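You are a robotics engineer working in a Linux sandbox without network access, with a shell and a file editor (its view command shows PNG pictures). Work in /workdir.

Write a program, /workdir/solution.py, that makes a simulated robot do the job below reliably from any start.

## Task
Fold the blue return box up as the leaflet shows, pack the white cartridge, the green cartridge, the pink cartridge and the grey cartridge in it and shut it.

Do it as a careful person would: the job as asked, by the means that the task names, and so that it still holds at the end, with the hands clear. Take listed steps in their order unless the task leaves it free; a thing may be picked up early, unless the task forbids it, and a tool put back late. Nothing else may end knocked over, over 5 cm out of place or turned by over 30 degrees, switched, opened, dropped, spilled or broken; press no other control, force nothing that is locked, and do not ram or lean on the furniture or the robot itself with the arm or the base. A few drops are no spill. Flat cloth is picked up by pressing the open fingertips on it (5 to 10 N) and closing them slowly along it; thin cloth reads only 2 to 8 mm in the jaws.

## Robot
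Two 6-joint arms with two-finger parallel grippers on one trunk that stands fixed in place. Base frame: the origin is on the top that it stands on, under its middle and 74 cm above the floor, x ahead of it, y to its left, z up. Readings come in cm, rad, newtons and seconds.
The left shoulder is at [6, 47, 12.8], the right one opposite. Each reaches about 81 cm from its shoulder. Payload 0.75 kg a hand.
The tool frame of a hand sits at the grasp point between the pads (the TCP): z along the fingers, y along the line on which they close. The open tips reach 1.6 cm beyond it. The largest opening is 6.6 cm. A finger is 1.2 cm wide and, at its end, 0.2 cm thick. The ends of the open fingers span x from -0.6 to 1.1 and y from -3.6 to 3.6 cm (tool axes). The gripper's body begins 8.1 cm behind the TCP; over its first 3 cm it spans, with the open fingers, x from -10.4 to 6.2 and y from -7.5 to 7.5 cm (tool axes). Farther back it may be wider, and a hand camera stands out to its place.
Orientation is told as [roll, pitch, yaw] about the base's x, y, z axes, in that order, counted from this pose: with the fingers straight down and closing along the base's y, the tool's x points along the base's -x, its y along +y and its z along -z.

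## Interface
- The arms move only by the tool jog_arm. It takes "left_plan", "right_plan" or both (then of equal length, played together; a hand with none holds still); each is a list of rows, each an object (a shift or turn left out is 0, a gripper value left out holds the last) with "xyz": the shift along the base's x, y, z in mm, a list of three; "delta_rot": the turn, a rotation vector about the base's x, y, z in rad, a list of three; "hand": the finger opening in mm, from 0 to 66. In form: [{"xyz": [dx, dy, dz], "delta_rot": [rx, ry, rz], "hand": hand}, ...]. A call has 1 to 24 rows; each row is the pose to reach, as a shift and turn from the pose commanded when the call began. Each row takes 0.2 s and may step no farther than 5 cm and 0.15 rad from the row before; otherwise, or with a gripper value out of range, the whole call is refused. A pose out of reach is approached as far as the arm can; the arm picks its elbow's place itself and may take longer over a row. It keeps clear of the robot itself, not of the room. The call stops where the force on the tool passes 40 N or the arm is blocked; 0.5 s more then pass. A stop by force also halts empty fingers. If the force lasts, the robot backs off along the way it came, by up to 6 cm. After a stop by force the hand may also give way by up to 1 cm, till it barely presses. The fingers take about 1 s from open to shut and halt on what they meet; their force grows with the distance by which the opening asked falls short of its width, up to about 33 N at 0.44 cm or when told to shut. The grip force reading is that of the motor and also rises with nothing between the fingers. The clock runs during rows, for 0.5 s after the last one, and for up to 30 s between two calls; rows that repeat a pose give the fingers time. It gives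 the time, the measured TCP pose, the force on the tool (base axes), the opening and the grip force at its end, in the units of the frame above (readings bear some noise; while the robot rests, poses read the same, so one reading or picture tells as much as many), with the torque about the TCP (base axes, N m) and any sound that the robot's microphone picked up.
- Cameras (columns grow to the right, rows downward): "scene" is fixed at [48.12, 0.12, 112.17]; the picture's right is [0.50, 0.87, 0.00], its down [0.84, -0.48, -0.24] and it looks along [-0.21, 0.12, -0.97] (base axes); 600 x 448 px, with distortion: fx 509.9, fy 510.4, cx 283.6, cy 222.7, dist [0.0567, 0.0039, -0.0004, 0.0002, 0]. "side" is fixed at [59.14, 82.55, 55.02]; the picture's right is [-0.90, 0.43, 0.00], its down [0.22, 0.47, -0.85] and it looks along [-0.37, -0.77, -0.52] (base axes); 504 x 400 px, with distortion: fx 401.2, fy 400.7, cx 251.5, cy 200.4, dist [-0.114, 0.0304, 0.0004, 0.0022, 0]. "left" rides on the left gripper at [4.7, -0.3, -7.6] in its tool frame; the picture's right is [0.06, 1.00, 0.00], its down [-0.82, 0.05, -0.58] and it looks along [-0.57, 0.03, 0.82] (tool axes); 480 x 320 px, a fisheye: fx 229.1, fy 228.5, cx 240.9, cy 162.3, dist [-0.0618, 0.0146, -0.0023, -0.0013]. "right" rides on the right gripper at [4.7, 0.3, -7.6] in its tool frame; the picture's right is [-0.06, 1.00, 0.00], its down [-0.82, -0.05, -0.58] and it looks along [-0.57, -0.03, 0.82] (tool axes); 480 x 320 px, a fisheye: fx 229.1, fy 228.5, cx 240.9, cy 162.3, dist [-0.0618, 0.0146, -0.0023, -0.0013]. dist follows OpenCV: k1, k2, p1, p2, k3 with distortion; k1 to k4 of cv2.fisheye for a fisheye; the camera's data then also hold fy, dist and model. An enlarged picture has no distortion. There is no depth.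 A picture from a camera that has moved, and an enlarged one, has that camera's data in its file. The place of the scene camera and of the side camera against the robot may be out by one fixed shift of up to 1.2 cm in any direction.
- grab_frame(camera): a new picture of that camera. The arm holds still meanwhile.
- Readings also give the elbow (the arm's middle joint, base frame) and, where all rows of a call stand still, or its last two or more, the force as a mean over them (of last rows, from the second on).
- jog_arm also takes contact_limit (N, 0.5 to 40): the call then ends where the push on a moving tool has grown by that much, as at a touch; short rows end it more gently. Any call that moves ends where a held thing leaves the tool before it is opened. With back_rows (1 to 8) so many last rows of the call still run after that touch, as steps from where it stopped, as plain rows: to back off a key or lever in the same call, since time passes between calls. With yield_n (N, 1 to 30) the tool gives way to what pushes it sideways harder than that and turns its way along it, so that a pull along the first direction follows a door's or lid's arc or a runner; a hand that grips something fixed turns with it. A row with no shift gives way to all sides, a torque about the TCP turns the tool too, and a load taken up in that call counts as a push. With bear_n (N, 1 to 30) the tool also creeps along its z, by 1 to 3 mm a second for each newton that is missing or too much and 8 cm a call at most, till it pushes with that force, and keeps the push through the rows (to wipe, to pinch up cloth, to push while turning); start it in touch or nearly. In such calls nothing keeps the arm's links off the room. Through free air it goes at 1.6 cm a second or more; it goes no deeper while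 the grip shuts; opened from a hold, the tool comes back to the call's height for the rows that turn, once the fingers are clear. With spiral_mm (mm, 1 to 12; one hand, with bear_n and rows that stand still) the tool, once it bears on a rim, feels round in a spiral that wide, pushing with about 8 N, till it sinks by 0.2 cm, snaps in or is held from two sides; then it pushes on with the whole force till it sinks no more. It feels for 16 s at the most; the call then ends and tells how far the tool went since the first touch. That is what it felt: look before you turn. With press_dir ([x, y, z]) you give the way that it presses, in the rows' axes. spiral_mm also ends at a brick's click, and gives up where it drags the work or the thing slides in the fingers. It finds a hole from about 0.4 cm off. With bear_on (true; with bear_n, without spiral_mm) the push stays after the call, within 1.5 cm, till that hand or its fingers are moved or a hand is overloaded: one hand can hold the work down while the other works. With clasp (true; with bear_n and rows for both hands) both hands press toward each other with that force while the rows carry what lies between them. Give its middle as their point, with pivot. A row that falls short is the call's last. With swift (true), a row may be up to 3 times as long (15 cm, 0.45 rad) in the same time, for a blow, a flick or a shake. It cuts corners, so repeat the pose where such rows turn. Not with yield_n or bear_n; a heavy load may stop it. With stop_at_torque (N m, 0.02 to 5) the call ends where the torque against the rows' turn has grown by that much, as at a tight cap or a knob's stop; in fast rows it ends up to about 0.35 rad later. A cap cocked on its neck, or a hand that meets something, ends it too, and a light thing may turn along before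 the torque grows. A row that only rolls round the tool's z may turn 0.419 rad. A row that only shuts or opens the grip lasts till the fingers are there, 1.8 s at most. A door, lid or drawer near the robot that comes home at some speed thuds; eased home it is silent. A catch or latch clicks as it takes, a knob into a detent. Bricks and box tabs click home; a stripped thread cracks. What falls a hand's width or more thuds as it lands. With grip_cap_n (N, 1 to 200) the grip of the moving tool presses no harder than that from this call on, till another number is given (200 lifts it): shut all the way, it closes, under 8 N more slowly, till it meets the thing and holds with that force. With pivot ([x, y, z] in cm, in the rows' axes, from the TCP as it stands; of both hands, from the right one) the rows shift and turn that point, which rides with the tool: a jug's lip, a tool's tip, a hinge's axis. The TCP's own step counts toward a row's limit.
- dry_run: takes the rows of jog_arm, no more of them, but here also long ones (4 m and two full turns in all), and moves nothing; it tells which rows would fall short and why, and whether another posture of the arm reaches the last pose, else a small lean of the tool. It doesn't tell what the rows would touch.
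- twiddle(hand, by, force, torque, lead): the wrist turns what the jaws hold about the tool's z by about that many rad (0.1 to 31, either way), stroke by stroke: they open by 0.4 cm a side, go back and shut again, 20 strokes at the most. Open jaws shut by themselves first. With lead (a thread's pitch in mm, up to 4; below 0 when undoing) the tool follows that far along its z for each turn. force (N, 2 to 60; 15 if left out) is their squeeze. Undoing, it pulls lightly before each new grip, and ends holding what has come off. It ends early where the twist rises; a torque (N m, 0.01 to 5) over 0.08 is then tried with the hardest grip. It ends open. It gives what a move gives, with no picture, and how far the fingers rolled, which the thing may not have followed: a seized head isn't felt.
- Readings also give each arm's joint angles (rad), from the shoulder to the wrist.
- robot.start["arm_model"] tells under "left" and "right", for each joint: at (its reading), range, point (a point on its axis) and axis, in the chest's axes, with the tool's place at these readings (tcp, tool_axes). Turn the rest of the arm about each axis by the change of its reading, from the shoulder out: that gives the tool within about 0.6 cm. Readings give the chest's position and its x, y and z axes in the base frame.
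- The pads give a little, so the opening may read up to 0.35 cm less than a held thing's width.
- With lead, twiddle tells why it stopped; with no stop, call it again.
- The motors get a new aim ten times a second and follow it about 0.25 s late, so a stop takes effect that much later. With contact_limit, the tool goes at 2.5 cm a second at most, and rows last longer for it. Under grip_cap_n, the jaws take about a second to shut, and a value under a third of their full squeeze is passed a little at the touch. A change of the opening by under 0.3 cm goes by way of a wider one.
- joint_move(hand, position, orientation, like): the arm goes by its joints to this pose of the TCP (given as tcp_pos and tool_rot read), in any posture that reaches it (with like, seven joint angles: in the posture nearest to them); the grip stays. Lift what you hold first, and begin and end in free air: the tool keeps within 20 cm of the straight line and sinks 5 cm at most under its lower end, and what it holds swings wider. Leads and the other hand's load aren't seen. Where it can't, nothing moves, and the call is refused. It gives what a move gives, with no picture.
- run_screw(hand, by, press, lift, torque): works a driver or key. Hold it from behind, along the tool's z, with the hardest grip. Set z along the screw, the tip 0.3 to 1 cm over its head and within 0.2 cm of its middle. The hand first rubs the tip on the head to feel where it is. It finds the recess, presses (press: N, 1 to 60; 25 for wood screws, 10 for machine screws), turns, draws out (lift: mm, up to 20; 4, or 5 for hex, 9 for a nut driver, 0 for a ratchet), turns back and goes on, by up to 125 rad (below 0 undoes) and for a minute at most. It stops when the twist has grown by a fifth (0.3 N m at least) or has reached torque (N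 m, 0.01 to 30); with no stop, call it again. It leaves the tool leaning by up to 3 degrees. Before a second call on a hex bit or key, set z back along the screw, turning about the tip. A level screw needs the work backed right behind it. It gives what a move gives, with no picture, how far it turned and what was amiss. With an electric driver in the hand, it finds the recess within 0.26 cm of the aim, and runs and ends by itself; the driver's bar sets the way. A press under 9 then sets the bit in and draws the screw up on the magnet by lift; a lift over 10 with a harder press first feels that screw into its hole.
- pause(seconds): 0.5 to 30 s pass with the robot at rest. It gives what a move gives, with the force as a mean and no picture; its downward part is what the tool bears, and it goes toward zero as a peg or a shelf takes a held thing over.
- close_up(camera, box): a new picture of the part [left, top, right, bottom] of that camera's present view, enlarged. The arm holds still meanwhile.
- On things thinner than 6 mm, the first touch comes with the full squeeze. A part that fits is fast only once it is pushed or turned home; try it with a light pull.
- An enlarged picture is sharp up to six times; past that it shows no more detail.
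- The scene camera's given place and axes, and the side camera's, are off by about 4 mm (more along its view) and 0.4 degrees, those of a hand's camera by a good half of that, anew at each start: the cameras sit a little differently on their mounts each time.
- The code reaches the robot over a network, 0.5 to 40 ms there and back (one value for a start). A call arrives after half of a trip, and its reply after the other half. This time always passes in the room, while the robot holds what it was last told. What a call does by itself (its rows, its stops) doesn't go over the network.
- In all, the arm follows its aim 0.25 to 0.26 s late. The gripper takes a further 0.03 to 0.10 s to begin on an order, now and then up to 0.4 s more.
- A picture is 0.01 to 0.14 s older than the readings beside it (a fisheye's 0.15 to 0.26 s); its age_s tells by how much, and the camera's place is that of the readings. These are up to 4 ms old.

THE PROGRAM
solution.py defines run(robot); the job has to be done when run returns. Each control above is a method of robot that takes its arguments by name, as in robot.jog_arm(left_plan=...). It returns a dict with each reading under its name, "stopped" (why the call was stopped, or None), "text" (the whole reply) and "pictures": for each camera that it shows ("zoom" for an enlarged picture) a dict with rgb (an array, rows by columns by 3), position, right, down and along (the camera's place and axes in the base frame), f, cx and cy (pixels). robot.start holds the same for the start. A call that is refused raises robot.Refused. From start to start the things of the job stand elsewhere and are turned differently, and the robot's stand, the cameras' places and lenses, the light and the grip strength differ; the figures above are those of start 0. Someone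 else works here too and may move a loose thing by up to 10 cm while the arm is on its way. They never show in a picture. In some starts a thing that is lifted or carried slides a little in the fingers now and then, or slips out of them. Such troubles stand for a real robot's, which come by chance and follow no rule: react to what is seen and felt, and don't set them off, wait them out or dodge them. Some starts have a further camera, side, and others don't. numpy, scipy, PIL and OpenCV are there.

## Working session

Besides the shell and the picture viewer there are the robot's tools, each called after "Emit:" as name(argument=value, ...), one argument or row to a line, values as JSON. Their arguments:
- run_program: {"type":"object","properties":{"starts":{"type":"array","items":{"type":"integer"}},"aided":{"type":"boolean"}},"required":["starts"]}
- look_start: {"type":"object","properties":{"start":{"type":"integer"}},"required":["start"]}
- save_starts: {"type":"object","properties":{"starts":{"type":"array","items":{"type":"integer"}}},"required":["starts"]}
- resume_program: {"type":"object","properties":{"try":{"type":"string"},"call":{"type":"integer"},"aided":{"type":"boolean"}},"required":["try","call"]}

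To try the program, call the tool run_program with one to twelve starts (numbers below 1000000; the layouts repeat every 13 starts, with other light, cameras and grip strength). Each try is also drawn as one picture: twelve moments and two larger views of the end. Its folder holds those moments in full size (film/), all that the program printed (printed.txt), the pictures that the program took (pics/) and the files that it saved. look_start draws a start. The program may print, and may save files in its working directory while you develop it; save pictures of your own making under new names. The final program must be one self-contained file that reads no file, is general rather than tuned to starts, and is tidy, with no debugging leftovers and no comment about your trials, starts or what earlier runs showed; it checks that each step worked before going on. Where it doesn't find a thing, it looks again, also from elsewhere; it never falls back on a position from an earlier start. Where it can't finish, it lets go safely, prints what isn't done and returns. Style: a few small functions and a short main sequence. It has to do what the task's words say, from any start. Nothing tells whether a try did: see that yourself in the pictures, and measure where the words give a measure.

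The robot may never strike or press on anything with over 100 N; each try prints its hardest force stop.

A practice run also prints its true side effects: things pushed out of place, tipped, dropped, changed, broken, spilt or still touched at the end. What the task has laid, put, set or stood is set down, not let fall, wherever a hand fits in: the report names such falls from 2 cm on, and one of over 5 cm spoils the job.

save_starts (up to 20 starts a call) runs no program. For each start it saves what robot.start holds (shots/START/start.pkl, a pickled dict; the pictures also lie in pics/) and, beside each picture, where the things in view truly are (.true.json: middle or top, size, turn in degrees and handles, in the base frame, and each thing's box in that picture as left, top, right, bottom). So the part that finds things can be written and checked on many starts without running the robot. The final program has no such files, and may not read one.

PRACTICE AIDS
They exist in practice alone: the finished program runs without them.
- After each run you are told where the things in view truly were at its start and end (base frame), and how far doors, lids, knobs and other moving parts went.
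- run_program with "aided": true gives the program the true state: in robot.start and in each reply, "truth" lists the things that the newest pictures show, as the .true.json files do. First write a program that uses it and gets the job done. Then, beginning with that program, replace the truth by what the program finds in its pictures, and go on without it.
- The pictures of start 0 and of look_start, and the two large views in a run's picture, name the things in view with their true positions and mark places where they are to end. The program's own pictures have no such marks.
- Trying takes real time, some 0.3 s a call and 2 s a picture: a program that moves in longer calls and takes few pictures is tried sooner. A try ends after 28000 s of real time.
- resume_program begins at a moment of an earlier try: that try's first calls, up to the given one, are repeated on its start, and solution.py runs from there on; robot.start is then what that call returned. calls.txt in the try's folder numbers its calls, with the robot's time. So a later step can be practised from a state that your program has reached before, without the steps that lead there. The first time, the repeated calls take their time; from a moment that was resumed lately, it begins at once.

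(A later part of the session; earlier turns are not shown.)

```bash
cd /workdir; cat dev/n/2_vision.py
```

```text
# ---------------------------------------------------------------- the box

CARD = .3


def box_panels():
    """name -> (parent, a point on the crease, the direction away from it, outline), all in the flat blank."""
    def mirrored(half):
        return half + [(-u, v) for u, v in reversed(half)]
    panels = {
        "base": (None, (0, 0), (1, 0), mirrored([(10.8, -6.65), (10.8, 6.65)])),
        "front": ("base", (0, -6.65), (0, -1),
                  mirrored([(.4, -12), (.85, -12.35), (1.1, -13.03), (10.6, -13.03), (10.6, -6.65)])),
        "back": ("base", (0, 6.65), (0, 1), mirrored([(10.6, 6.65), (10.6, 13.03)])),
        "lid": ("back", (0, 13.03), (0, 1), mirrored([(9.85, 13.03), (9.85, 26.05)])),
        "tuck": ("lid", (0, 26), (0, 1), mirrored([(9.45, 26), (9.4, 30), (8.85, 31.25), (7.5, 31.8)]))}
    ear = [(10.47, 7), (16.45, 7), (16.83, 7.35), (16.83, 11.2), (14.37, 12.56), (10.47, 12.84)]
    wing = [(9.73, 13.27), (10.7, 13.4), (11.6, 13.8), (12.95, 15), (14.15, 16.8), (15.2, 18.8), (15.2, 23.5),
            (9.73, 25.4)]
    for end in (1, -1):
        for name, parent, crease, outline in (
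                ("outer", "base", 10.8, [(10.8, -6.83), (17.2, -6.83), (17.2, 6.83), (10.8, 6.83)]),
                ("top", ("outer", end), 17.13, [(17.13, -6.4), (17.77, -6.4), (17.77, 6.4), (17.13, 6.4)]),
                ("inner", ("top", end), 17.77, [(17.77, -6.4), (24.05, -6.1), (24.05, 6.1), (17.77, 6.4)]),
                ("back ear", "back", 10.47, ear),
                ("front ear", "front", 10.47, [(u, -v) for u, v in ear]),
                ("wing", "lid", 9.73, wing)):
            panels[name, end] = parent, (end * crease, 0), (end, 0), [(end * u, v) for u, v in outline]
    return panels


PANELS = box_panels()
STENCILS = np.array([cv2.fillPoly(np.zeros((700, 700), np.uint8), [np.int32(np.round((np.array(outline) + 35) * 10))], 1)
                     for *_, outline in PANELS.values()])


def on_panel(index, points):
    """Whether points of the flat blank lie on the panels with these numbers."""
    cell = np.clip(np.round((points[..., :2] + 35) * 10), 0, 699).astype(int)
    return STENCILS[index, cell[..., 1], cell[..., 0]] > 0


def rim_points():
    """Points round every panel of the flat blank: panel's number, place, outward direction, whether on a cut edge."""
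    rows = []
    for index, (*_, outline) in enumerate(PANELS.values()):
        corners = np.array(outline, np.float32)
        way = np.sign(cv2.contourArea(corners, True))
        for a, b in zip(corners, np.roll(corners, -1, 0)):
            count = max(1, int(np.linalg.norm(b - a) / .4))
            out = way * unit([b[1] - a[1], a[0] - b[0], 0])
            rows += [(index, [*a + (b - a) * (k + .5) / count, CARD / 2], out) for k in range(count)]
    index, points, out = map(np.array, zip(*rows))
    return index, points, out, ~on_panel(np.arange(len(PANELS))[:, None], points + .12 * out).any(0)


RIM_PANEL, RIM, RIM_OUT, RIM_CUT = rim_points()


class Box:
    """Where the box lies (u runs along its length, v toward its lid) and by how many degrees its panels are folded."""

    def __init__(self, x, y, yaw, folds=None):
        self.place, self.folds = np.array([x, y, yaw], float), dict(folds or {})
        self.R, self.origin = rot(Z * np.radians(yaw)), np.array([x, y, 0.])
        self.U, self.V = self.R[:, 0], self.R[:, 1]

    def __call__(self, u, v, z):
        return self.origin + self.R @ [u, v, z]

    def folded(self, folds):
        return Box(*self.place, self.folds | folds)

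    def frames(self):
        """For every panel, the turn and shift that take it from the flat blank to where it is."""
        frames = {None: (self.R, self.origin)}
        turns = rot([np.radians(self.folds.get(name, 0)) * np.array([away[1], -away[0], 0])
                     for name, (_, _, away, _) in PANELS.items()])
        for (name, (parent, crease, *_)), turn in zip(PANELS.items(), turns):
            (R, t), crease = frames[parent], np.array([*crease, CARD / 2])
            frames[name] = R @ turn, t + R @ (crease - turn @ crease)
        return [np.array(part) for part in zip(*map(frames.get, PANELS))]

    def rim(self):
        """The rim points, their outward directions and the normals of their panels."""
        R, t = (part[RIM_PANEL] for part in self.frames())
        return np.einsum("nij,nj->ni", R, RIM) + t, np.einsum("nij,nj->ni", R, RIM_OUT), R[:, :, 2]

    def depth(self, eye, points):
        """How far from the eye the lines of sight through these points meet the card."""
        R, t = self.frames()
        start, rays = np.einsum("kji,kj->ki", R, eye - t)[:, None], unit(points - eye) @ R
        far = (CARD / 2 - start[..., 2]) / (rays[..., 2] + 1e-9)
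        met = (far > 0) & on_panel(np.arange(len(PANELS))[:, None], start + far[..., None] * rays)
        return np.where(met, far, np.inf).min(0)


# ---------------------------------------------------------------- seeing

class View:
    """A picture with its camera's place."""

    def __init__(self, picture, pose=None):
        self.picture = picture
        self.eye, self.axes = pose or (np.array(picture["position"]),
                                       np.column_stack([picture[key] for key in ("right", "down", "along")]))

    def pixels(self, points):
        x, y, z = np.moveaxis((points - self.eye) @ self.axes, -1, 0)
        lens, k = self.picture, self.picture.get("dist")
        if lens.get("model") == "fisheye":
            angle = np.arctan2(np.hypot(x, y), z)
            scale = angle * np.polyval([*k[::-1], 1], np.minimum(angle, 1.5)**2) / (np.hypot(x, y) + 1e-9)
        else:
            scale = 1 / np.maximum(z, .001)
            if k is not None:
                scale = scale * np.polyval([k[4], k[1], k[0], 1], np.minimum((x * x + y * y) * scale**2, 1))
        return np.stack([lens["f"] * x * scale + lens["cx"], lens.get("fy", lens["f"]) * y * scale + lens["cy"]], -1)

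    def colours(self, points):
        """The colours at a table of points; black outside the picture."""
        return cv2.remap(np.float32(self.picture["rgb"]), np.float32(self.pixels(points)), None, cv2.INTER_LINEAR)


def blueness(rgb):
    return (rgb[..., 2] - rgb[..., 0]) / (rgb[..., 2] + rgb[..., 0] + 12)


def find_edges(view, box, reach, among=True):
    """Looks for the end of the blue near the rim points where it should show.

    Returns their numbers, their shifts to the face in view, and the planes of sight through the edges found."""
    points, out, normal = box.rim()
    face = normal * np.sign(((view.eye - points) * normal).sum(1))[:, None]
    points = points + CARD / 2 * face
    far, sight = np.linalg.norm(points - view.eye, axis=1), unit(points - view.eye)
    across = unit(np.cross(sight, np.cross(out, normal)))
    cut_shows = RIM_CUT & ((out * sight).sum(1) < -.3)
    across *= np.sign((across * (out - face * cut_shows[:, None])).sum(1))[:, None]
    behind = box.depth(view.eye, points + .5 * across) - far
    shows = among & (box.depth(view.eye, points) > far - .1) & (np.isinf(behind) | cut_shows & (behind > 1))
    index = np.nonzero(shows & (sight @ view.axes[:, 2] > .4) & (far > 4))[0]
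    if not len(index):
        return index, np.zeros((0, 3)), np.zeros((0, 3))
    points, across, along = points[index], across[index], np.cross(out, normal)[index]
    step = np.maximum(.5 * far[index] / view.picture["f"], .04)[:, None]
    at = np.arange(-int(reach / step.min()) - 5, int(reach / step.min()) + 17) * step
    rgb = sum(view.colours((points + k * along)[:, None] + at[..., None] * across[:, None]) for k in (-.15, 0, .15)) / 3
    blue, excess, at = blueness(rgb), rgb[..., 2] - rgb[..., 0], at[:, 4:-4]
    beyond = np.where(np.isinf(behind[index, None]), maximum_filter1d(blue, 11, origin=-5), blue)
    ends = (blue[:, :-8] > .2) & (beyond[:, 8:] < .12) & (rgb[:, 8:, 0] > np.maximum(rgb[:, :-8, 0] + 10, 55))
    drop = (excess[:, 2:-6] - excess[:, 6:-2]) * ends * (np.abs(at) <= reach)
    best = (drop * (1 - .5 * np.abs(at) / reach)).argmax(1)[:, None]
    peak = np.take_along_axis(drop, best, 1)
    weight = np.maximum(drop - peak / 2, 0) * (np.abs(np.arange(drop.shape[1]) - best) < 4)
    edge = points + ((weight * at).sum(1) / (weight.sum(1) + 1e-9))[:, None] * across
    planes = unit(np.cross(edge - view.eye, along)) @ view.axes / (.07 + step)
    found = peak[:, 0] > 8
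    return index[found], CARD / 2 * face[index[found]], planes[found]


def fit(world, start, spread, reaches):
    """Adjusts numbers till the box and views made of them by world() agree; returns them and how many points do."""
    values = start = np.array(start, float)
    for reach in reaches:
        box, views = world(values)
        edges, soft = [find_edges(view, box, reach) for view in views], max(1, 2 * reach)

        def misfit(trial):
            box, views = world(trial)
            rim = box.rim()[0]
            off = np.concatenate([(((rim[index] + face - view.eye) @ view.axes) * planes).sum(1)
                                  for view, (index, face, planes) in zip(views, edges)])
            return np.r_[np.sign(off) * soft * np.sqrt(np.log1p((off / soft)**2)), (trial - start) / spread]
        result = least_squares(misfit, values, x_scale=spread, max_nfev=10)
        values = result.x
    return values, int((np.abs(result.fun[:-len(start)]) < 1.1).sum())


def track(views, box):
    """The box's place and folds, from a near guess."""
    def world(values):
        return Box(*values[:3], dict(zip(box.folds, values[3:]))), views
    return world(fit(world, [*box.place, *box.folds.values()], [2, 2, 6] + [4] * len(box.folds), (1.6, .8, .4))[0])[0]


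def level_grid(middle, half, cell, height):
    """A table of points on a level square."""
    steps = np.arange(-half, half, cell)
    return np.stack(np.broadcast_arrays(middle[0] + steps[:, None], middle[1] + steps, height), -1)


def search(view, box, turns):
    """The box's rough place anywhere on the table, from its silhouette, trying these turns from its last yaw."""
    grid = level_grid((25, 0), 60, .5, CARD)
    rgb = view.colours(grid)
    seen = np.float32(np.where(blueness(rgb) > .22, 1, np.where(rgb[..., 0] > 90, -1, -.1)))
    best = (-np.inf,)
    for turn in turns:
        points = Box(*box.place + [0, 0, turn], box.folds).rim()[0] - view.eye
        cells = (view.eye - points * view.eye[2] / points[:, 2:] - box.origin)[:, 1::-1] / .5 + 70
        shape = np.zeros((141, 141), np.float32)
        for index in range(len(PANELS)):
            cv2.fillPoly(shape, [np.int32(np.round(cells[RIM_PANEL == index]))], 1)
        score = cv2.matchTemplate(seen, 2 * shape - cv2.dilate(shape, np.ones((9, 9))), cv2.TM_CCORR)
        i, j = np.unravel_index(score.argmax(), score.shape)
        best = max(best, (score[i, j] / shape.sum(), *grid[i + 70, j + 70, :2], box.place[2] + turn))
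    return Box(*best[1:], box.folds)


def support(views, box):
    """How many separate bits of the edges in the views this box accounts for."""
    total, points = 0, box.rim()[0]
    for view in views:
        rays = unit(points[find_edges(view, box, .25)[0]] - view.eye) * np.linalg.norm(view.eye - box.origin)
        total += len(np.unique(np.round(rays / .7), axis=0))
    return total


def within(name, least, most, step=2):
    return [{name: angle} for angle in range(least, most + 1, step)]


def measure(views, expected, unsure):
    """The box in these views, the last of which shows all of it. Of each list of unsure folds, the best is taken."""
    box = track(views, expected)
    rough = search(views[-1], expected, range(-32, 33, 4))
    if np.abs(rough.place - box.place).max() > 2:
        box = max(box, track(views, rough), key=lambda box: support(views, box))
    for choices in unsure:
        box = max(map(box.folded, choices), key=lambda box: support(views, box))
    return track(views, box) if unsure else box


CELL, CARTRIDGE_TOP, SLIT_PITCH = .08, 2.5, .46
Cartridge = namedtuple("Cartridge", "top along colour score")


def grille(degrees):
    """A cartridge's top with its eight dark slits, and the part of that picture that it fills."""
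    along, across, _ = np.moveaxis(level_grid((0, 0), 30.5 * CELL, CELL, 0) @ rot(Z * np.radians(degrees)), -1, 0)
    slits = (np.abs(along) < 4 * SLIT_PITCH) * (np.abs(across) < .9) * (.7 - np.cos(2 * np.pi * along / SLIT_PITCH))
    return np.float32(-slits), np.float32((np.abs(along) / 2.3)**4 + (np.abs(across) / 1.4)**4 < 1)


def find_cartridges(view, middle, half):
    """The cartridges that lie within a square of the table."""
    grid = level_grid(middle, half + 2.5, CELL, CARTRIDGE_TOP)
    rgb = view.colours(grid)
    grey, turns, scores = rgb.mean(2) - 128, np.arange(0, 180, 6), []
    for pattern, mask in map(grille, turns):
        pattern = mask * (pattern - pattern[mask > 0].mean())
        match, total, squares = (cv2.matchTemplate(image, part, cv2.TM_CCORR)
                                 for image, part in ((grey, pattern), (grey, mask), (grey**2, mask)))
        scores.append(match / np.linalg.norm(pattern) / np.sqrt(squares - total**2 / mask.sum() + 16 * mask.sum()))
    scores, found = np.array(scores), []
    best = scores.max(0)
    while best.max() > .55:
        i, j = np.unravel_index(best.argmax(), best.shape)
        weights = np.maximum(scores[:, i, j] - .7 * best[i, j], 0)
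        turn = np.angle(weights @ np.exp(2j * np.radians(turns))) / 2
        found.append(Cartridge(grid[i + 30, j + 30], rot(Z * turn)[:, 0],
                               np.percentile(rgb[i + 16:i + 45, j + 16:j + 45], 70, (0, 1)), best[i, j]))
        cv2.circle(best, (int(j), int(i)), int(2.8 / CELL), 0, -1)
    return found


def on_hand(picture, told, twists, errors):
    """The view of a hand's camera, given the pose read, its joints' twists and the arm's errors."""
    view, (p, R) = View(picture), twisted(told, twists @ errors[:6] + np.r_[errors[6:9], 0, 0, 0])
    eye = p + R @ ((view.eye - told[0]) @ told[1] + errors[9:12])
    return View(picture, (eye, R @ rot(errors[12:]) @ told[1].T @ view.axes))


ERROR_SPREAD = np.r_[[.04] * 6, [1.] * 3, [.3] * 3, [.005] * 3]


def arm_errors(shots, box):
    """An arm's errors, from its camera's shots of the flat blank."""
    return fit(lambda errors: (box, [on_hand(*shot, errors) for shot in shots]), np.zeros(15), ERROR_SPREAD,
               (4, 2.5, 1.2, .6, .3))


class Worker(Bot):
    """The robot with its eyes, and what it knows of the box."""

    def __init__(self, robot):
        super().__init__(robot)
        self.box, self.scene_rise = None, 0.

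    def scene_view(self, points=None, margin=0):
        """The scene camera's view, enlarged round these points if any are given."""
        if points is None:
            self.scene = picture = self.call("grab_frame", camera="scene")["pictures"]["scene"]
        else:
            pixels = View(self.scene).pixels(np.vstack([points + margin * way for way in (X, -X, Y, -Y)]))
            size = self.scene["rgb"].shape[1::-1]
            box = np.r_[np.clip(pixels.min(0), 0, np.subtract(size, 40)), np.clip(pixels.max(0), 40, size)]
            picture = self.call("close_up", camera="scene", box=box.astype(int).tolist())["pictures"]["zoom"]
        view = View(picture)
        return View(picture, (view.eye + self.scene_rise * Z, view.axes))

    def shot(self, side):
        """A hand camera's picture, with the pose read and the joints' twists."""
        arm = self.arms[side]
        self.call("pause", seconds=.5)
        return self.call("grab_frame", camera=side)["pictures"][side], arm.told, joints(side, arm.told, arm.raised)[1]

    def hand_view(self, side):
        return on_hand(*self.shot(side), self.arms[side].errors)

    def expect(self, folds):
        self.box = self.box.folded(folds)

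    def look(self, *sides, unsure=()):
        """Measures the box's place anew, and the folds of the unsure panels; returns how far it has moved."""
        views = [self.hand_view(side) for side in sides] + [self.scene_view(self.box.rim()[0], 7)]
        box = measure(views, self.box, unsure)
        moved = np.linalg.norm((box.place - self.box.place) * [1, 1, .2])
        self.box = Box(*box.place, self.box.folds | {name: box.folds[name] for choices in unsure for name in choices[0]})
        return moved
```

```bash
cd /workdir; head -c 29000 dev/n/3_steps.py
```

```text
# ---------------------------------------------------------------- moves that many steps share

END = {LEFT: 1, RIGHT: -1}  # the end of the box, along u, at which each hand works


def attempt(step, bot, *args):
    """Does a step, and again from where it left off if it fails."""
    for _ in range(2):
        try:
            return step(bot, *args)
        except Failed as trouble:
            print(f"Trying again: {trouble}.")
    return step(bot, *args)


def approach(bot, side, pose, gap, raised=False, via=9 * Z):
    """Brings a hand to pose(box), in free air, and looks at the box from there; again if it has moved."""
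    bot.swing(side, shifted(pose(bot.box), via), raised)
    bot.look()
    for _ in range(3):
        bot.move(side, [shifted(pose(bot.box), via), pose(bot.box)], gap)
        bot.settle(side)
        if bot.look(side) < 1.5:
            return bot.box
        bot.shift(side, via)
    raise Failed("the box does not stay in place")


def release(bot, side, gap=4.):
    """Lets go of a wall held from above."""
    bot.move(side, [bot.arms[side].pose])
    bot.grip(side, gap)
    bot.shift(side, 7 * Z, 11 * Z + 14 * END[side] * Y + 3 * X)


def hold_front(bot, side, facing=1):
    """Grips the front wall from above, which stands it upright; the gripper's bulky side faces its own end or not."""
    def pose(box, up=0):
        outward = END[side] * box.U
        return backed((box(3 * END[side], -6.65, 4.6), aimed(slope(-outward, 78), facing * outward)), up)
    box = approach(bot, side, lambda box: shifted(pose(box, 5.5), -.6 * box.V), 3.8, via=5 * Z + 8 * END[side] * Y)
    bot.move(side, [shifted(pose(box), -.6 * box.V)], step=1)
    bot.play({side: line(bot.arms[side].aim, pose(box), rows=5)}, {side: np.linspace(3.3, 1, 5)})
    if not .1 < bot.grip(side) < .6:
        release(bot, side)
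        raise Failed("the front wall is not in the jaws")
    bot.expect({"front": 90})


def drag(bot, side, goal):
    """Slides the box to a place by the wall that this hand holds."""
    bot.look()
    for _ in range(3):
        box, (p, R) = bot.box, bot.arms[side].pose
        places = np.linspace(box.place, goal.place, 4 + int(np.abs((goal.place - box.place) * [1, 1, .3]).max()))
        path = [(place(*(p - box.origin) @ box.R), place.R @ box.R.T @ R) for place in starmap(Box, places)]
        bot.move(side, path[:1])
        bot.play({side: path}, bear_n=2, press_dir=DOWN)
        bot.box = Box(*goal.place, box.folds)
        if bot.look() < 1.2:
            return
    raise Failed("the box does not slide to its place")


def pry(bot, side, edge, inward, R):
    """Bends a flat flap up: a fingertip on the table is pushed against its edge and raised."""
    arm = bot.arms[side]
    bot.move(side, [tip_at(edge - .8 * inward + .9 * Z, R, OPEN)])
    bot.bear(side, 2, 9)
    bot.play({side: line(arm.aim, shifted(arm.aim, 1.2 * inward), .3)}, bear_n=2, press_dir=DOWN)
    bot.play({side: [arm.aim] * 6}, {side: np.linspace(5.5, 1.2, 6)})
    bot.shift(side, 1.3 * inward + 2.6 * Z, step=.4)
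    bot.shift(side, -5.5 * inward + 1.2 * Z, gap=4, step=1)


# ---------------------------------------------------------------- getting ready

HOME = Box(27, -16, 90)


def find_blank(bot):
    view = bot.scene_view()
    bot.box = track([view], search(view, Box(25, 0, 0), range(0, 360, 4)))
    check(support([view], bot.box) > 60, "the flat box is not in sight")


def on_blank(box, side, z):
    """The pose in which a hand's shut fingers press on its end of the flat blank."""
    if side == LEFT:
        return tip_at(box(15, 0, z), aimed(slope(-Y, 72), X))
    return tip_at(box(-21, 0, z), aimed(slope(Y, 80), -Y + .3 * X))


def square_up(bot):
    """Both hands press on the ends of the blank and slide it to where it is folded."""
    for side in (RIGHT, LEFT):
        bot.swing(side, on_blank(bot.box, side, 14))
    bot.look()
    box = bot.box
    for side in SIDES:
        bot.move(side, [on_blank(box, side, 14), on_blank(box, side, 3.5)], 0)
        bot.settle(side)
        bot.move(side, [on_blank(box, side, 1.5)])
        bot.bear(side, 4, 10)
    way = [Box(*box.place + (HOME.place - box.place) * [share**.7, share**.7, share]) for share in np.linspace(0, 1, 21)]
    paths = {side: [shifted(bot.arms[side].aim, on_blank(place, side, 0)[0] - on_blank(box, side, 0)[0])
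                    for place in way] for side in SIDES}
    bot.play(paths, bear_n=4, press_dir=DOWN)
    bot.play({side: line(bot.arms[side].aim, paths[side][-1], rows=4) for side in SIDES}, bear_n=4, press_dir=DOWN)
    for side in SIDES:
        bot.shift(side, 3 * Z, 13 * Z, gap=OPEN)
    bot.park(LEFT)
    bot.box = HOME
    bot.look()
    check(np.all(np.abs(bot.box.place - HOME.place) < [2, 2.5, 6]), "the flat box did not slide to its place")


def calibrate_scene(bot):
    """Finds how far the scene camera's height is out, from the size of the blank."""
    view = bot.scene_view(bot.box.rim()[0], 4)

    def world(values):
        return Box(*values[:3]), [View(view.picture, (view.eye + values[3] * Z, view.axes))]
    values, _ = fit(world, [*bot.box.place, 0], [2, 2, 6, 2], (.8, .4))
    bot.box, bot.scene_rise = Box(*values[:3]), bot.scene_rise + values[3]


def calibrate(bot, side):
    """Finds an arm's errors by looking at the blank in several postures."""
    out, shots = END[side] * Y, []
    for dip, mount, far, high, raised in ((90, X, 7, 12, False), (70, -X, 5, 12, False), (30, -out - Z, 13, 16, False),
                                          (35, X, 17, 9, False), (70, out, 7, 12, False), (50, Z, 12, 12, True)):
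        if bot.try_swing(side, tip_at(27 * X - 5 * Y + far * out + high * Z, aimed(slope(-out, dip), mount)), raised):
            shots.append(bot.shot(side))
    check(bot.look() < .5, "the box was moved while the arm measured it")
    errors, count = arm_errors(shots, bot.box)
    check(len(shots) > 3 and count > 500, f"the {side} hand's camera does not see the box")
    bot.arms[side].errors = errors
    bot.arms[side].learn()


def hold_blank(bot):
    box = approach(bot, RIGHT, lambda box: on_blank(box, RIGHT, 4), 0)
    bot.move(RIGHT, [on_blank(box, RIGHT, 1)])
    bot.bear(RIGHT, 6, bear_on=True)


# ---------------------------------------------------------------- folding the box

WALL = {1: "back", -1: "front"}  # by their side along v


def ear_grip(box, wall, angle):
    """The left hand's pose on a wall's ear as the wall folds; the ear's bend keeps the gripper off the table."""
    bend = np.radians(np.interp(angle, [0, 45, 90, 175], [40, 42, 5, -36]))
    skew = np.radians(np.interp(angle, [30, 80], [-14 if wall < 0 else -3, 21]))
    up, inner = slope(wall * box.V, -angle), slope(wall * box.V, -angle - 90)
    ear = np.cos(bend) * box.U + np.sin(bend) * inner
    return box(10.47, wall * 6.65, .15) + 4.1 * up + 2.8 * ear, aimed(-np.cos(skew) * ear - np.sin(skew) * up, up)


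def under_ear(box, wall):
    return aimed(slope(-box.U, 33) - .15 * (wall < 0) * box.V, wall * box.V)


def pry_ear(bot, wall):
    """Bends a wall's flat ear at the left end up from the table."""
    ear = WALL[wall] + " ear", 1
    box = approach(bot, LEFT, lambda box: tip_at(box(18, wall * 9.4, 3), under_ear(box, wall), OPEN), OPEN, True,
                   9 * Z + 3 * Y)
    pry(bot, LEFT, box(16.83, wall * 9.4, 0), -box.U, under_ear(box, wall))
    bot.look(LEFT, unsure=[within(ear, 0, 40, 4)])
    check(bot.box.folds[ear] > 11, "the ear has not come up")


def fold_wall(bot, wall):
    """Folds the front or back wall by its ear, far enough past upright that it springs back to nearly that."""
    name, ear = WALL[wall], (WALL[wall] + " ear", 1)
    attempt(pry_ear, bot, wall)
    box = bot.box
    hold = ear_grip(box, wall, 0)
    below = backed(hold, -TIP)[0] * [1, 1, 0]
    bot.move(LEFT, [tip_at(below + far * box.U + high * Z, under_ear(box, wall), 4) for far, high in ((8, 2), (7, .9))], 4)
    bot.settle(LEFT)
    bot.move(LEFT, [tip_at(below + .6 * box.U + .8 * Z, under_ear(box, wall), 4)], step=.8)
    bot.play({LEFT: line(bot.arms[LEFT].aim, hold, rows=6)}, {LEFT: np.linspace(3.4, 0, 6)})
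    gripped = bot.grip(LEFT) > .1
    if gripped:
        bot.play({LEFT: [ear_grip(box, wall, angle) for angle in range(5, 156, 5)]})
        if wall < 0:
            bot.bear(LEFT, 18, 8)
        bot.play({LEFT: [ear_grip(box, wall, angle) for angle in range(150, 89, -5)]})
        bot.expect({name: 78, ear: 0} | ({"lid": 0, "tuck": 0} if wall > 0 else {}))
    bot.grip(LEFT, 3)
    bot.shift(LEFT, 7 * box.U + 3 * Z, 12 * box.U + 8 * Z)
    check(gripped, f"the {name} wall's ear is not in the jaws")
    bot.look(LEFT, unsure=[within(name, 0, 94)])
    check(bot.box.folds[name] > 60, f"the {name} wall does not stand")


def ears(end, angle):
    return {(name + " ear", end): angle for name in WALL.values()}


def unsure_ears(end):
    return [within(ear, 0, 120, 4) for ear in ears(end, 0)]


def push_ears(bot, side):
    """Sweeps both ears of an end inward, past square, with the shut fingers."""
    def pose(box, u, v, z):
        return tip_at(box(END[side] * u, v, z), aimed(slope(-END[side] * box.U, 38), Z))
    box = approach(bot, side, lambda box: pose(box, 21, -8, 6), 0, True, 6 * Z + 3 * END[side] * Y)
    way = (19, 10.5, 4), (14.3, 10.3, 3.3), (14, 6, 3.3), (12, 4, 3.5), (9.5, 4, 3.5), (7.5, 5, 3.5), (9, 3.5, 4), (19, 2, 5)
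    bot.move(side, [pose(box, u, wall * v, z) for wall in (-1, 1) for u, v, z in way] + [pose(box, 21, 0, 10)], step=1.5)
    bot.expect(ears(END[side], 70))
    bot.look(side, unsure=[within("back", 56, 90), *unsure_ears(END[side])])


def at_end(box, side, u, z, dip, gap):
    """The pose for working on an end wall, by the place of the outer fingertip."""
    outward = END[side] * box.U
    return tip_at(box(END[side] * u, -.5, z), aimed(slope(-outward, dip), -box.V), gap, outward - Z)


def pry_end(bot):
    """Bends the edge of the flat flap at the left end up from the table."""
    box = approach(bot, LEFT, lambda box: at_end(box, LEFT, 25, 3, 33, OPEN), OPEN)
    pry(bot, LEFT, box(24.05, 0, 0), -box.U, at_end(box, LEFT, 0, 0, 33, 0)[1])
    bot.look(LEFT, unsure=[within(("inner", 1), 0, 40, 4)])
    check(bot.box.folds["inner", 1] > 8, "the end flap's edge has not come up")


def tilt_box(bot, degrees):
    """The left hand, which grips the finished end wall, tilts the other end of the box up."""
    box, (p, R) = bot.box, bot.arms[LEFT].pose
    turn, foot = rot(box.V * np.radians(degrees)), box(10.8, 0, 0)
    p = foot + turn @ (box(10.45, (p - foot) @ box.V, p[2]) - foot)
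    bot.play({LEFT: line(bot.arms[LEFT].aim, (p, turn @ aimed(-Z, -box.V)), rows=4)})


def flap(end, outer, roll):
    """The folds of an end's flap: of its outer wall, and of the two creases above it together."""
    return {("outer", end): outer, ("top", end): roll / 2, ("inner", end): roll / 2}


def look_at_flap(bot, side):
    """How far up an end's outer wall stands."""
    states = [*product(range(0, 61, 5), range(0, 131, 10)), (90, 180)]
    bot.look(side, unsure=[[flap(END[side], *state) for state in states]])
    return bot.box.folds["outer", END[side]]


def lift_end(bot, side):
    """Lifts an end's flap against the ears and bends its inner wall over, so that it springs back only halfway."""
    box = approach(bot, side, lambda box: at_end(box, side, 27, 4, 40, OPEN), OPEN, via=3 * Z)
    edge = box.rim()[0][RIM_PANEL == list(PANELS).index(("inner", END[side])), 2].max()
    entry = np.clip(edge - 1.3, .8, 3.2)
    bot.move(side, [at_end(box, side, 25.5, entry, 40, OPEN)])
    bot.settle(side)
    if side == RIGHT:
        tilt_box(bot, 4)
    bot.move(side, [at_end(box, side, 22, min(entry, 1.6), 40, OPEN)], step=.9)
    if side == RIGHT:
        tilt_box(bot, -1)
    arc = [(10.8 + 8.2 * np.cos(angle), .15 + 8.2 * np.sin(angle), 36) for angle in np.radians([30, 55, 75, 92])]
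    keys = [(22, min(entry, 1.6), 40), (19, 1, 40), *arc, (8.8, 7.8, 36), (12, 8.8, 36), (21, 9, 36), (27, 7, 36)]
    bot.follow(side, [(*key, OPEN) for key in keys], lambda *key: at_end(box, side, *key))
    check(look_at_flap(bot, side) > 24, "the end flap does not stay up")


def lie_across_ears(bot):
    """The right hand's open fingers pull the back wall upright by its ear, and hold both walls down by their ears."""
    def pose(box, v, z):
        R = aimed(slope(box.U, 12), Z)
        return box(-11.7, v, z) - R @ [1.2, 0, -.9], R
    box = bot.box
    bot.move(RIGHT, [shifted(pose(box, 2, 9.5), -7 * box.U), pose(box, 3.6, 9.3)], 6)
    bot.settle(RIGHT)
    bot.move(RIGHT, [pose(box, 3.6, 7.9)])
    bot.bear(RIGHT, 2)
    start = bot.arms[RIGHT].aim
    bot.play({RIGHT: line(start, shifted(start, -4.5 * box.V - .9 * Z), .35)}, bear_n=3, press_dir=DOWN)
    bot.bear(RIGHT, 7, bear_on=True)
    bot.look(unsure=[within("back", 60, 94)])


def crease_ears(bot, side):
    """Presses each ear of an end flat against its wall, so that it springs back to square."""
    end, walls = END[side], list(WALL)[::-1]

    def pose(box, wall, u, v, z=3.3):
        return tip_at(box(end * u, wall * v, z), aimed(slope(box.V, 55 if wall > 0 else 90), -box.V))
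    approach(bot, side, lambda box: pose(box, -1, 15.5, 1.5, 10), 0, via=5 * Z + 3 * end * Y)
    for reach in 5.3, 5.9, 6.4:
        box = bot.box
        for wall in walls:
            bot.move(side, [pose(box, wall, 15.5, 1.5, 12), pose(box, wall, 15.5, 1.5, 8)])
            bot.settle(side)
            way = (15.5, 1.5), (10.5, 2.4), (8.3, 3.3), (7, 4.4), (6.6, reach), (6.7, 3.5), (6.7, 2.5, 9), (6.7, 2.5, 12)
            bot.move(side, [pose(box, wall, *point) for point in way], step=1.2)
        bot.move(side, [pose(box, 1, 20, -2, 14)])
        bot.expect(ears(end, 90))
        bot.look(side, unsure=[*unsure_ears(end), within(("outer", end), 0, 45, 3)])
        walls = [wall for wall in walls if bot.box.folds[WALL[wall] + " ear", end] < 85]
        if not walls:
            return
    check(min(map(bot.box.folds.get, ears(end, 0))) > 78, "an ear does not stay in")


def roll_end(bot, side):
    """Stands an end's outer wall up, rolls its inner wall over the ears and squeezes the two together."""
    end, arm = END[side], bot.arms[side]
    if bot.box.folds["outer", end] < 24:
        attempt(lift_end, bot, side)
    low = np.clip(6.3 * np.sin(np.radians(bot.box.folds["outer", end])) - 1, 1.4, 3.4)
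    keys = [(26, low, 40, 5.5), (20, low, 38, 5.5), (16.3, low, 36, 5.5), (14, 3.7, 35, 5.5), (11.5, 3.7, 35, 5.5),
            (11.4, 3.7, 55, 4.6), (11.9, 4.5, 75, 4.2), (12, 4.3, 85, 3.9), (11.9, 3.3, 90, 4), (11.7, 2.4, 90, 4),
            (11.4, 2.5, 90, 2.7), (11.2, 2.6, 90, 1.4)]
    box = approach(bot, side, lambda box: at_end(box, side, *keys[0]), 5.5, via=6 * Z)
    bot.clicked = False
    went = not any(bot.follow(side, pair, lambda *key: at_end(box, side, *key)) or np.linalg.norm(arm.lag) > 1.5
                   for pair in zip(keys, keys[1:]))
    if went and bot.grip(side) < 1.3:
        bot.grip(side, .95)
        bot.bear(side, 10, 6)
    bot.move(side, [arm.pose])
    bot.grip(side, min(arm.gap + 3.6, OPEN))
    bot.move(side, [backed(arm.aim, 9), at_end(box, side, 20, 13, 50, OPEN), at_end(box, side, 25, 7, 36, OPEN)])
    check(look_at_flap(bot, side) > 80, "the end wall springs open")
    press_home(bot, side)
    check(bot.clicked, "the end wall's tabs have not clicked home")
    bot.expect(flap(end, 90, 180) | ears(end, 90))


def press_home(bot, side):
    """Presses on the top of a rolled end wall, which drives its tabs into the base."""
    above = tip_at(bot.box(END[side] * 10.4, -1, 10), aimed(-Z, END[side] * bot.box.U))
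    bot.move(side, [shifted(above, 2 * Z + 5 * END[side] * Y), above], 3)
    bot.settle(side)
    bot.shift(side, -2.4 * Z)
    bot.bear(side, 8, 10)
    bot.shift(side, 4 * Z)


def hold_end(bot):
    """The left hand, which is over the finished end wall, grips it."""
    bot.look(LEFT)
    box = bot.box
    pose = box(10.45, -.5, 4.4), aimed(-Z, -box.V)
    bot.move(LEFT, [backed(pose, 6)], 3)
    bot.settle(LEFT)
    bot.move(LEFT, [pose], step=1)
    check(.5 < bot.grip(LEFT) < 1.4, "the end wall is not in the jaws")


def fold_box(bot):
    hold_blank(bot)
    calibrate(bot, LEFT)
    fold_wall(bot, 1)
    fold_wall(bot, -1)
    bot.shift(RIGHT, 12 * Z)
    attempt(hold_front, bot, RIGHT)
    bot.bear(RIGHT, 8, bear_on=True)
    push_ears(bot, LEFT)
    attempt(pry_end, bot)
    attempt(lift_end, bot, LEFT)
    bot.shift(LEFT, 8 * Z)
    bot.park(LEFT)
    drag(bot, RIGHT, Box(28, -4, 90))
    release(bot, RIGHT)
    attempt(hold_front, bot, LEFT)
    bot.bear(LEFT, 10, bear_on=True)
    push_ears(bot, RIGHT)
    lie_across_ears(bot)
    release(bot, LEFT)
    crease_ears(bot, LEFT)
    attempt(roll_end, bot, LEFT)
    hold_end(bot)
    bot.shift(RIGHT, 4 * Z, 8 * Z - 8 * Y)
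    drag(bot, LEFT, Box(27, 4, 90))
    tilt_box(bot, -1)
    crease_ears(bot, RIGHT)
    attempt(roll_end, bot, RIGHT)
    bot.shift(RIGHT, 3 * Z - 20 * Y)
    bot.park(RIGHT)


# ---------------------------------------------------------------- packing

HUES = {"white": (0, 0, 1), "green": (-1, 1, 0), "pink": (1, -1, 0), "grey": (-1, -1, -1)}
SLOTS = [(-4.7, 3.2), (1.7, 3.2), (-1.7, -2.2), (4.7, -2.2)] + [(u, v) for v in (3.2, .5, -2.2) for u in range(-5, 6)]


def leaning(point, along):
    """The pose for a cartridge that lies along a direction; the gripper leans toward that end."""
    return point + .6 * along, aimed(slope(-along, 73), along)


def survey(bot):
    """The cartridges in the box and those outside it; the left hand's camera looks for any that are missing."""
    bot.park(LEFT)
    bot.look()
    box, found = bot.box, []

    def add(view, middle):
        found.extend([new for new in find_cartridges(view, middle, 16)
                      if all(np.linalg.norm(new.top - old.top) > 2 for old in found)])
    for middle in (30, 38), (28, 8), (8, 28), (28, -22):
        if len(found) < len(HUES):
            add(bot.scene_view(level_grid(middle, 16, 3.9, 2).reshape(-1, 3), 4), middle)
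    for x, y, toward in (32, 42, X), (32, 26, X), (14, 26, -Y), (*box.origin[:2], -box.V):
        if len(found) < len(HUES):
            bot.swing(LEFT, leaning(np.array([x, y, 14]), toward))
            add(bot.hand_view(LEFT), (x, y))
    check(len(found) == len(HUES), "a cartridge is not in sight")
    inside = [np.all(np.abs((one.top - box.origin) @ box.R)[:2] < [9, 5.5]) for one in found]
    return [list(compress(found, np.equal(inside, where))) for where in (True, False)]


def pick(bot, cartridge):
    """Grips a cartridge across its middle, after a look from close by, and lifts it."""
    def pose(cartridge, up):
        away = np.sign(cartridge.along @ (unit(cartridge.top - SHOULDER[LEFT]) + .3 * X))
        return shifted(leaning(cartridge.top, away * cartridge.along), (up - .1) * Z)
    bot.swing(LEFT, pose(cartridge, 12))
    for _ in range(3):
        bot.move(LEFT, [pose(cartridge, 9), pose(cartridge, 4.5)], 5.4)
        bot.settle(LEFT)
        near = find_cartridges(bot.hand_view(LEFT), cartridge.top, 4)
        near = [one for one in near if np.abs(unit(one.colour) - unit(cartridge.colour)).max() < .1]
        check(near, "the cartridge is no longer where it was")
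        before, cartridge = cartridge, min(near, key=lambda one: np.linalg.norm(one.top - cartridge.top))
        if np.linalg.norm(cartridge.top - before.top) < 1:
            break
    bot.move(LEFT, [pose(cartridge, 2.5), pose(cartridge, 0)], step=1)
    held = 3 < bot.grip(LEFT) < 3.8
    if not held:
        bot.grip(LEFT, 5.4)
    bot.shift(LEFT, 3 * Z, 9.5 * Z)
    check(held, "the cartridge is not in the jaws")


def put_in(bot, packed):
    """Sets the held cartridge down on a free spot of the box's floor."""
    def room(slot):
        ends = bot.box(*slot, CARTRIDGE_TOP) + np.outer([-1, 0, 1], bot.box.V)
        return min([4.2] + [np.linalg.norm(ends - one.top - k * one.along, axis=1).min()
                            for one in packed for k in (-1, 0, 1)])

    def pose(up):
        return leaning(bot.box(*slot, 2.3 + up), -bot.box.V)
    slot = max(SLOTS, key=room)
    bot.move(LEFT, [shifted(pose(9.5), -6 * bot.box.V), pose(9)], step=2)
    bot.look(LEFT)
    bot.move(LEFT, [pose(9), pose(3.5)], step=2)
    bot.settle(LEFT)
    if bot.arms[LEFT].gap > 2.5:
        bot.move(LEFT, [pose(.8 if room(slot) > 3.5 else 2.6)], step=1)
        bot.bear(LEFT, 2, 6)
    bot.grip(LEFT, 4.4)
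    bot.shift(LEFT, 4 * Z, 10 * Z - 2 * bot.box.V, 13 * Z - 12 * bot.box.V, step=2)


def pack(bot):
    """Packs the cartridges in the order of their names."""
    drag(bot, LEFT, Box(27, -1, 145))
    release(bot, LEFT, 3)
    for _ in range(3 * len(HUES)):
        packed, loose = survey(bot)
        if not loose:
            return
        ordered = []
        for hue in HUES.values():
            ordered.append(max((one for one in packed + loose if all(one is not other for other in ordered)),
                               key=lambda one: one.colour @ hue))
        try:
            pick(bot, next(one for one in ordered if any(one is other for other in loose)))
            put_in(bot, packed)
        except Failed as trouble:
            print(f"Trying again: {trouble}.")
    raise Failed("a cartridge is still outside the box")


# ---------------------------------------------------------------- shutting the box

def lid_axes(box, angle):
    """The lid's hinge, and the directions up the lid and out of its inner face when it leans forward by an angle."""
    hinge = box(0, 6.65, .15) + 6.38 * slope(box.V, -box.folds["back"])
    return hinge, slope(-box.V, angle - 90), slope(-box.V, angle)


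def at_wing(box, side, angle, u, up, out, turn, gap):
    """The pose with the lid's side between the jaws, by the place of the fingertip in front of the lid."""
    hinge, S, N = lid_axes(box, angle)
    outward, turn = END[side] * box.U, np.radians(turn)
    R = aimed(-np.cos(turn) * outward - np.sin(turn) * N - .27 * S, S)
    return tip_at(hinge + u * outward + up * S + out * N, R, gap, N)


def at_tuck(box, angle, fold):
    """The pose in which the right hand's shut fingers push the tuck flap to a fold, above the front wall."""
    hinge, S, N = lid_axes(box, angle)
    crease, c, s = hinge + 6 * box.U + 13 * S, np.cos(np.radians(fold)), np.sin(np.radians(fold))
    radius = min(np.interp(fold, [60, 110], [5.4, 4.4]), crease[2] - 7.9)
    point = crease + radius * (c * S + s * N) + .85 * (s * S - c * N)
    return tip_at(point, aimed(.45 * box.U + .45 * box.V - .77 * Z, -box.V))


def lean(box):
    return box.folds["back"] + box.folds["lid"] - 90


def pinch_wing(bot, side):
    """Sweeps a wing round with one finger while the other backs the lid, and pinches it flat on the lid."""
    keys = [(17.5, 6.2, -2.8, 0, 6), (12.9, 6.2, -2.8, 0, 6), (12.9, 6.2, -1, 0, 6), (12.8, 6.2, 2.3, 12, 6),
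            (12.4, 6.2, 3.7, 30, 6), (11.3, 6.4, 4.4, 45, 6), (9.9, 7.2, 4.5, 32, 6), (8.2, 8.6, 3.7, 10, 6),
            (7.3, 9.8, 3, 0, 4.8), (7.3, 10.1, .9, 0, 1.7)]
    bot.look(unsure=[within("back", 82, 92), within("lid", -10, 60)])
    box = approach(bot, side, lambda box: at_wing(box, side, lean(box), *keys[0]), 6, True, 2 * Z + 2 * END[side] * Y)
    bot.follow(side, keys, lambda *key: at_wing(box, side, lean(box), *key))
    bot.settle(side)
    if not .45 < bot.grip(side) < .9:
        leave_wing(bot, side)
        raise Failed("the wing is not pinched against the lid")
    bot.expect({("wing", END[side]): 170})


def leave_wing(bot, side):
    """Lets go of the lid and its wing, and measures how far the wing springs back."""
    box, wing = bot.box, ("wing", END[side])
    keys = [(7.3, 10, .6, 0, 1.1), (7.3, 10, 3, 0, 4.8), (13, 9, 3, 0, 4.8), (19, 9, 3, 0, 4.8)]
    bot.follow(side, keys, lambda *key: at_wing(box, side, lean(box), *key))
    bot.look(side, unsure=[within(wing, 0, 120, 4)])
    return bot.box.folds[wing]


def fold_wing(bot, side):
    pinch_wing(bot, side)
    check(leave_wing(bot, side) > 86, "the wing springs back too far")


def tuck_in(bot):
    """The left hand lowers the lid by its pinched wing while the right folds the tuck flap in behind the front wall."""
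    def lid(angles):
        return [at_wing(box, LEFT, angle, 7.3, 10, .45, 0, .7) for angle in angles]
    box, (left, right) = bot.box, bot.arms.values()
    bot.play({LEFT: lid(np.linspace(lean(box), 36, 18))})
    bot.settle(LEFT)
    bot.swing(RIGHT, shifted(at_tuck(box, 36, -35), 5 * Z - 10 * box.U))
    bot.move(RIGHT, [at_tuck(box, 36, -35)], 0)
    bot.settle(RIGHT)
    bot.play({RIGHT: [at_tuck(box, 36, fold) for fold in range(-30, 123, 4)]})
    for angles in range(38, 51, 2), (52, 53, 54), (55, 56, 57), range(58, 73, 2):
        lead = left.lag - right.lag
        bot.play({LEFT: lid(angles), RIGHT: [shifted(at_tuck(box, angle, 116), lead) for angle in angles]})
    bot.shift(RIGHT, 2 * Z - 2.5 * box.V, 7 * Z - 4 * box.V - 6 * box.U, 9 * Z - 20 * box.U, step=1.5)
    bot.play({LEFT: lid([73, 74, 75])})
    bot.expect({"lid": 164 - box.folds["back"], "tuck": 100})


def leave_lid(bot):
    """The right hand holds the box down by its end wall while the left draws its fingers out from under the lid."""
    def pose(box, u, z):
        return shifted(at_end(box, RIGHT, u, z, 35, 0), -3 * box.V)
    box = approach(bot, RIGHT, lambda box: pose(box, 14, 8), 0, via=4 * Z - 3 * Y)
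    bot.move(RIGHT, [pose(box, 9.9, 7.6)], step=1)
    bot.bear(RIGHT, 7, bear_on=True)
    keys = [(7.3, 10, .45, 0, .7), (7.6, 10, 1.1, -10, 1.4), (8, 10, 1.7, -20, 2), (10.5, 10, 1.7, -20, 2),
            (15, 10, 1.2, -20, 2)]
    bot.follow(LEFT, keys, lambda *key: at_wing(box, LEFT, 75, *key))
    bot.shift(LEFT, 5 * box.U + 5 * Z)
    bot.move(RIGHT, [pose(box, 10, 8), pose(box, 14, 9), pose(box, 18, 13)], step=1)
    bot.expect({("wing", 1): 92})
    bot.look(LEFT, RIGHT, unsure=[within("lid", 20, 94)])
    check(bot.box.folds["lid"] > 64, "the tuck flap has not gone in")


def press_lid(bot):
    """Presses the lid down on the walls, and sees that it stays there."""
    def pose(box, z):
        return tip_at(box(0, -4, z), aimed(slope(box.U, 55), -box.V))
    box = approach(bot, RIGHT, lambda box: pose(box, 13), 0, via=3 * Z)
    bot.move(RIGHT, [pose(box, 10)], step=1)
    bot.bear(RIGHT, 8, 24)
    bot.shift(RIGHT, 7 * Z, 12 * Z - 15 * box.U)
    bot.expect({"lid": 90, "tuck": 90})
    bot.look(RIGHT, LEFT, unsure=[within("lid", 50, 94)])
    check(lean(bot.box) > 85, "the lid does not stay down")


def shut(bot):
    attempt(hold_front, bot, LEFT, -1)
    drag(bot, LEFT, Box(29, -1, 90))
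    bot.bear(LEFT, 14, bear_on=True)
    attempt(fold_wing, bot, RIGHT)
    bot.shift(RIGHT, 6 * Z - 4 * Y)
    release(bot, LEFT)
    attempt(hold_front, bot, RIGHT)
    drag(bot, RIGHT, Box(28, -4, 90))
    bot.bear(RIGHT, 14, bear_on=True)
    attempt(pinch_wing, bot, LEFT)
    release(bot, RIGHT)
    tuck_in(bot)
    leave_lid(bot)
    attempt(press_lid, bot)
```

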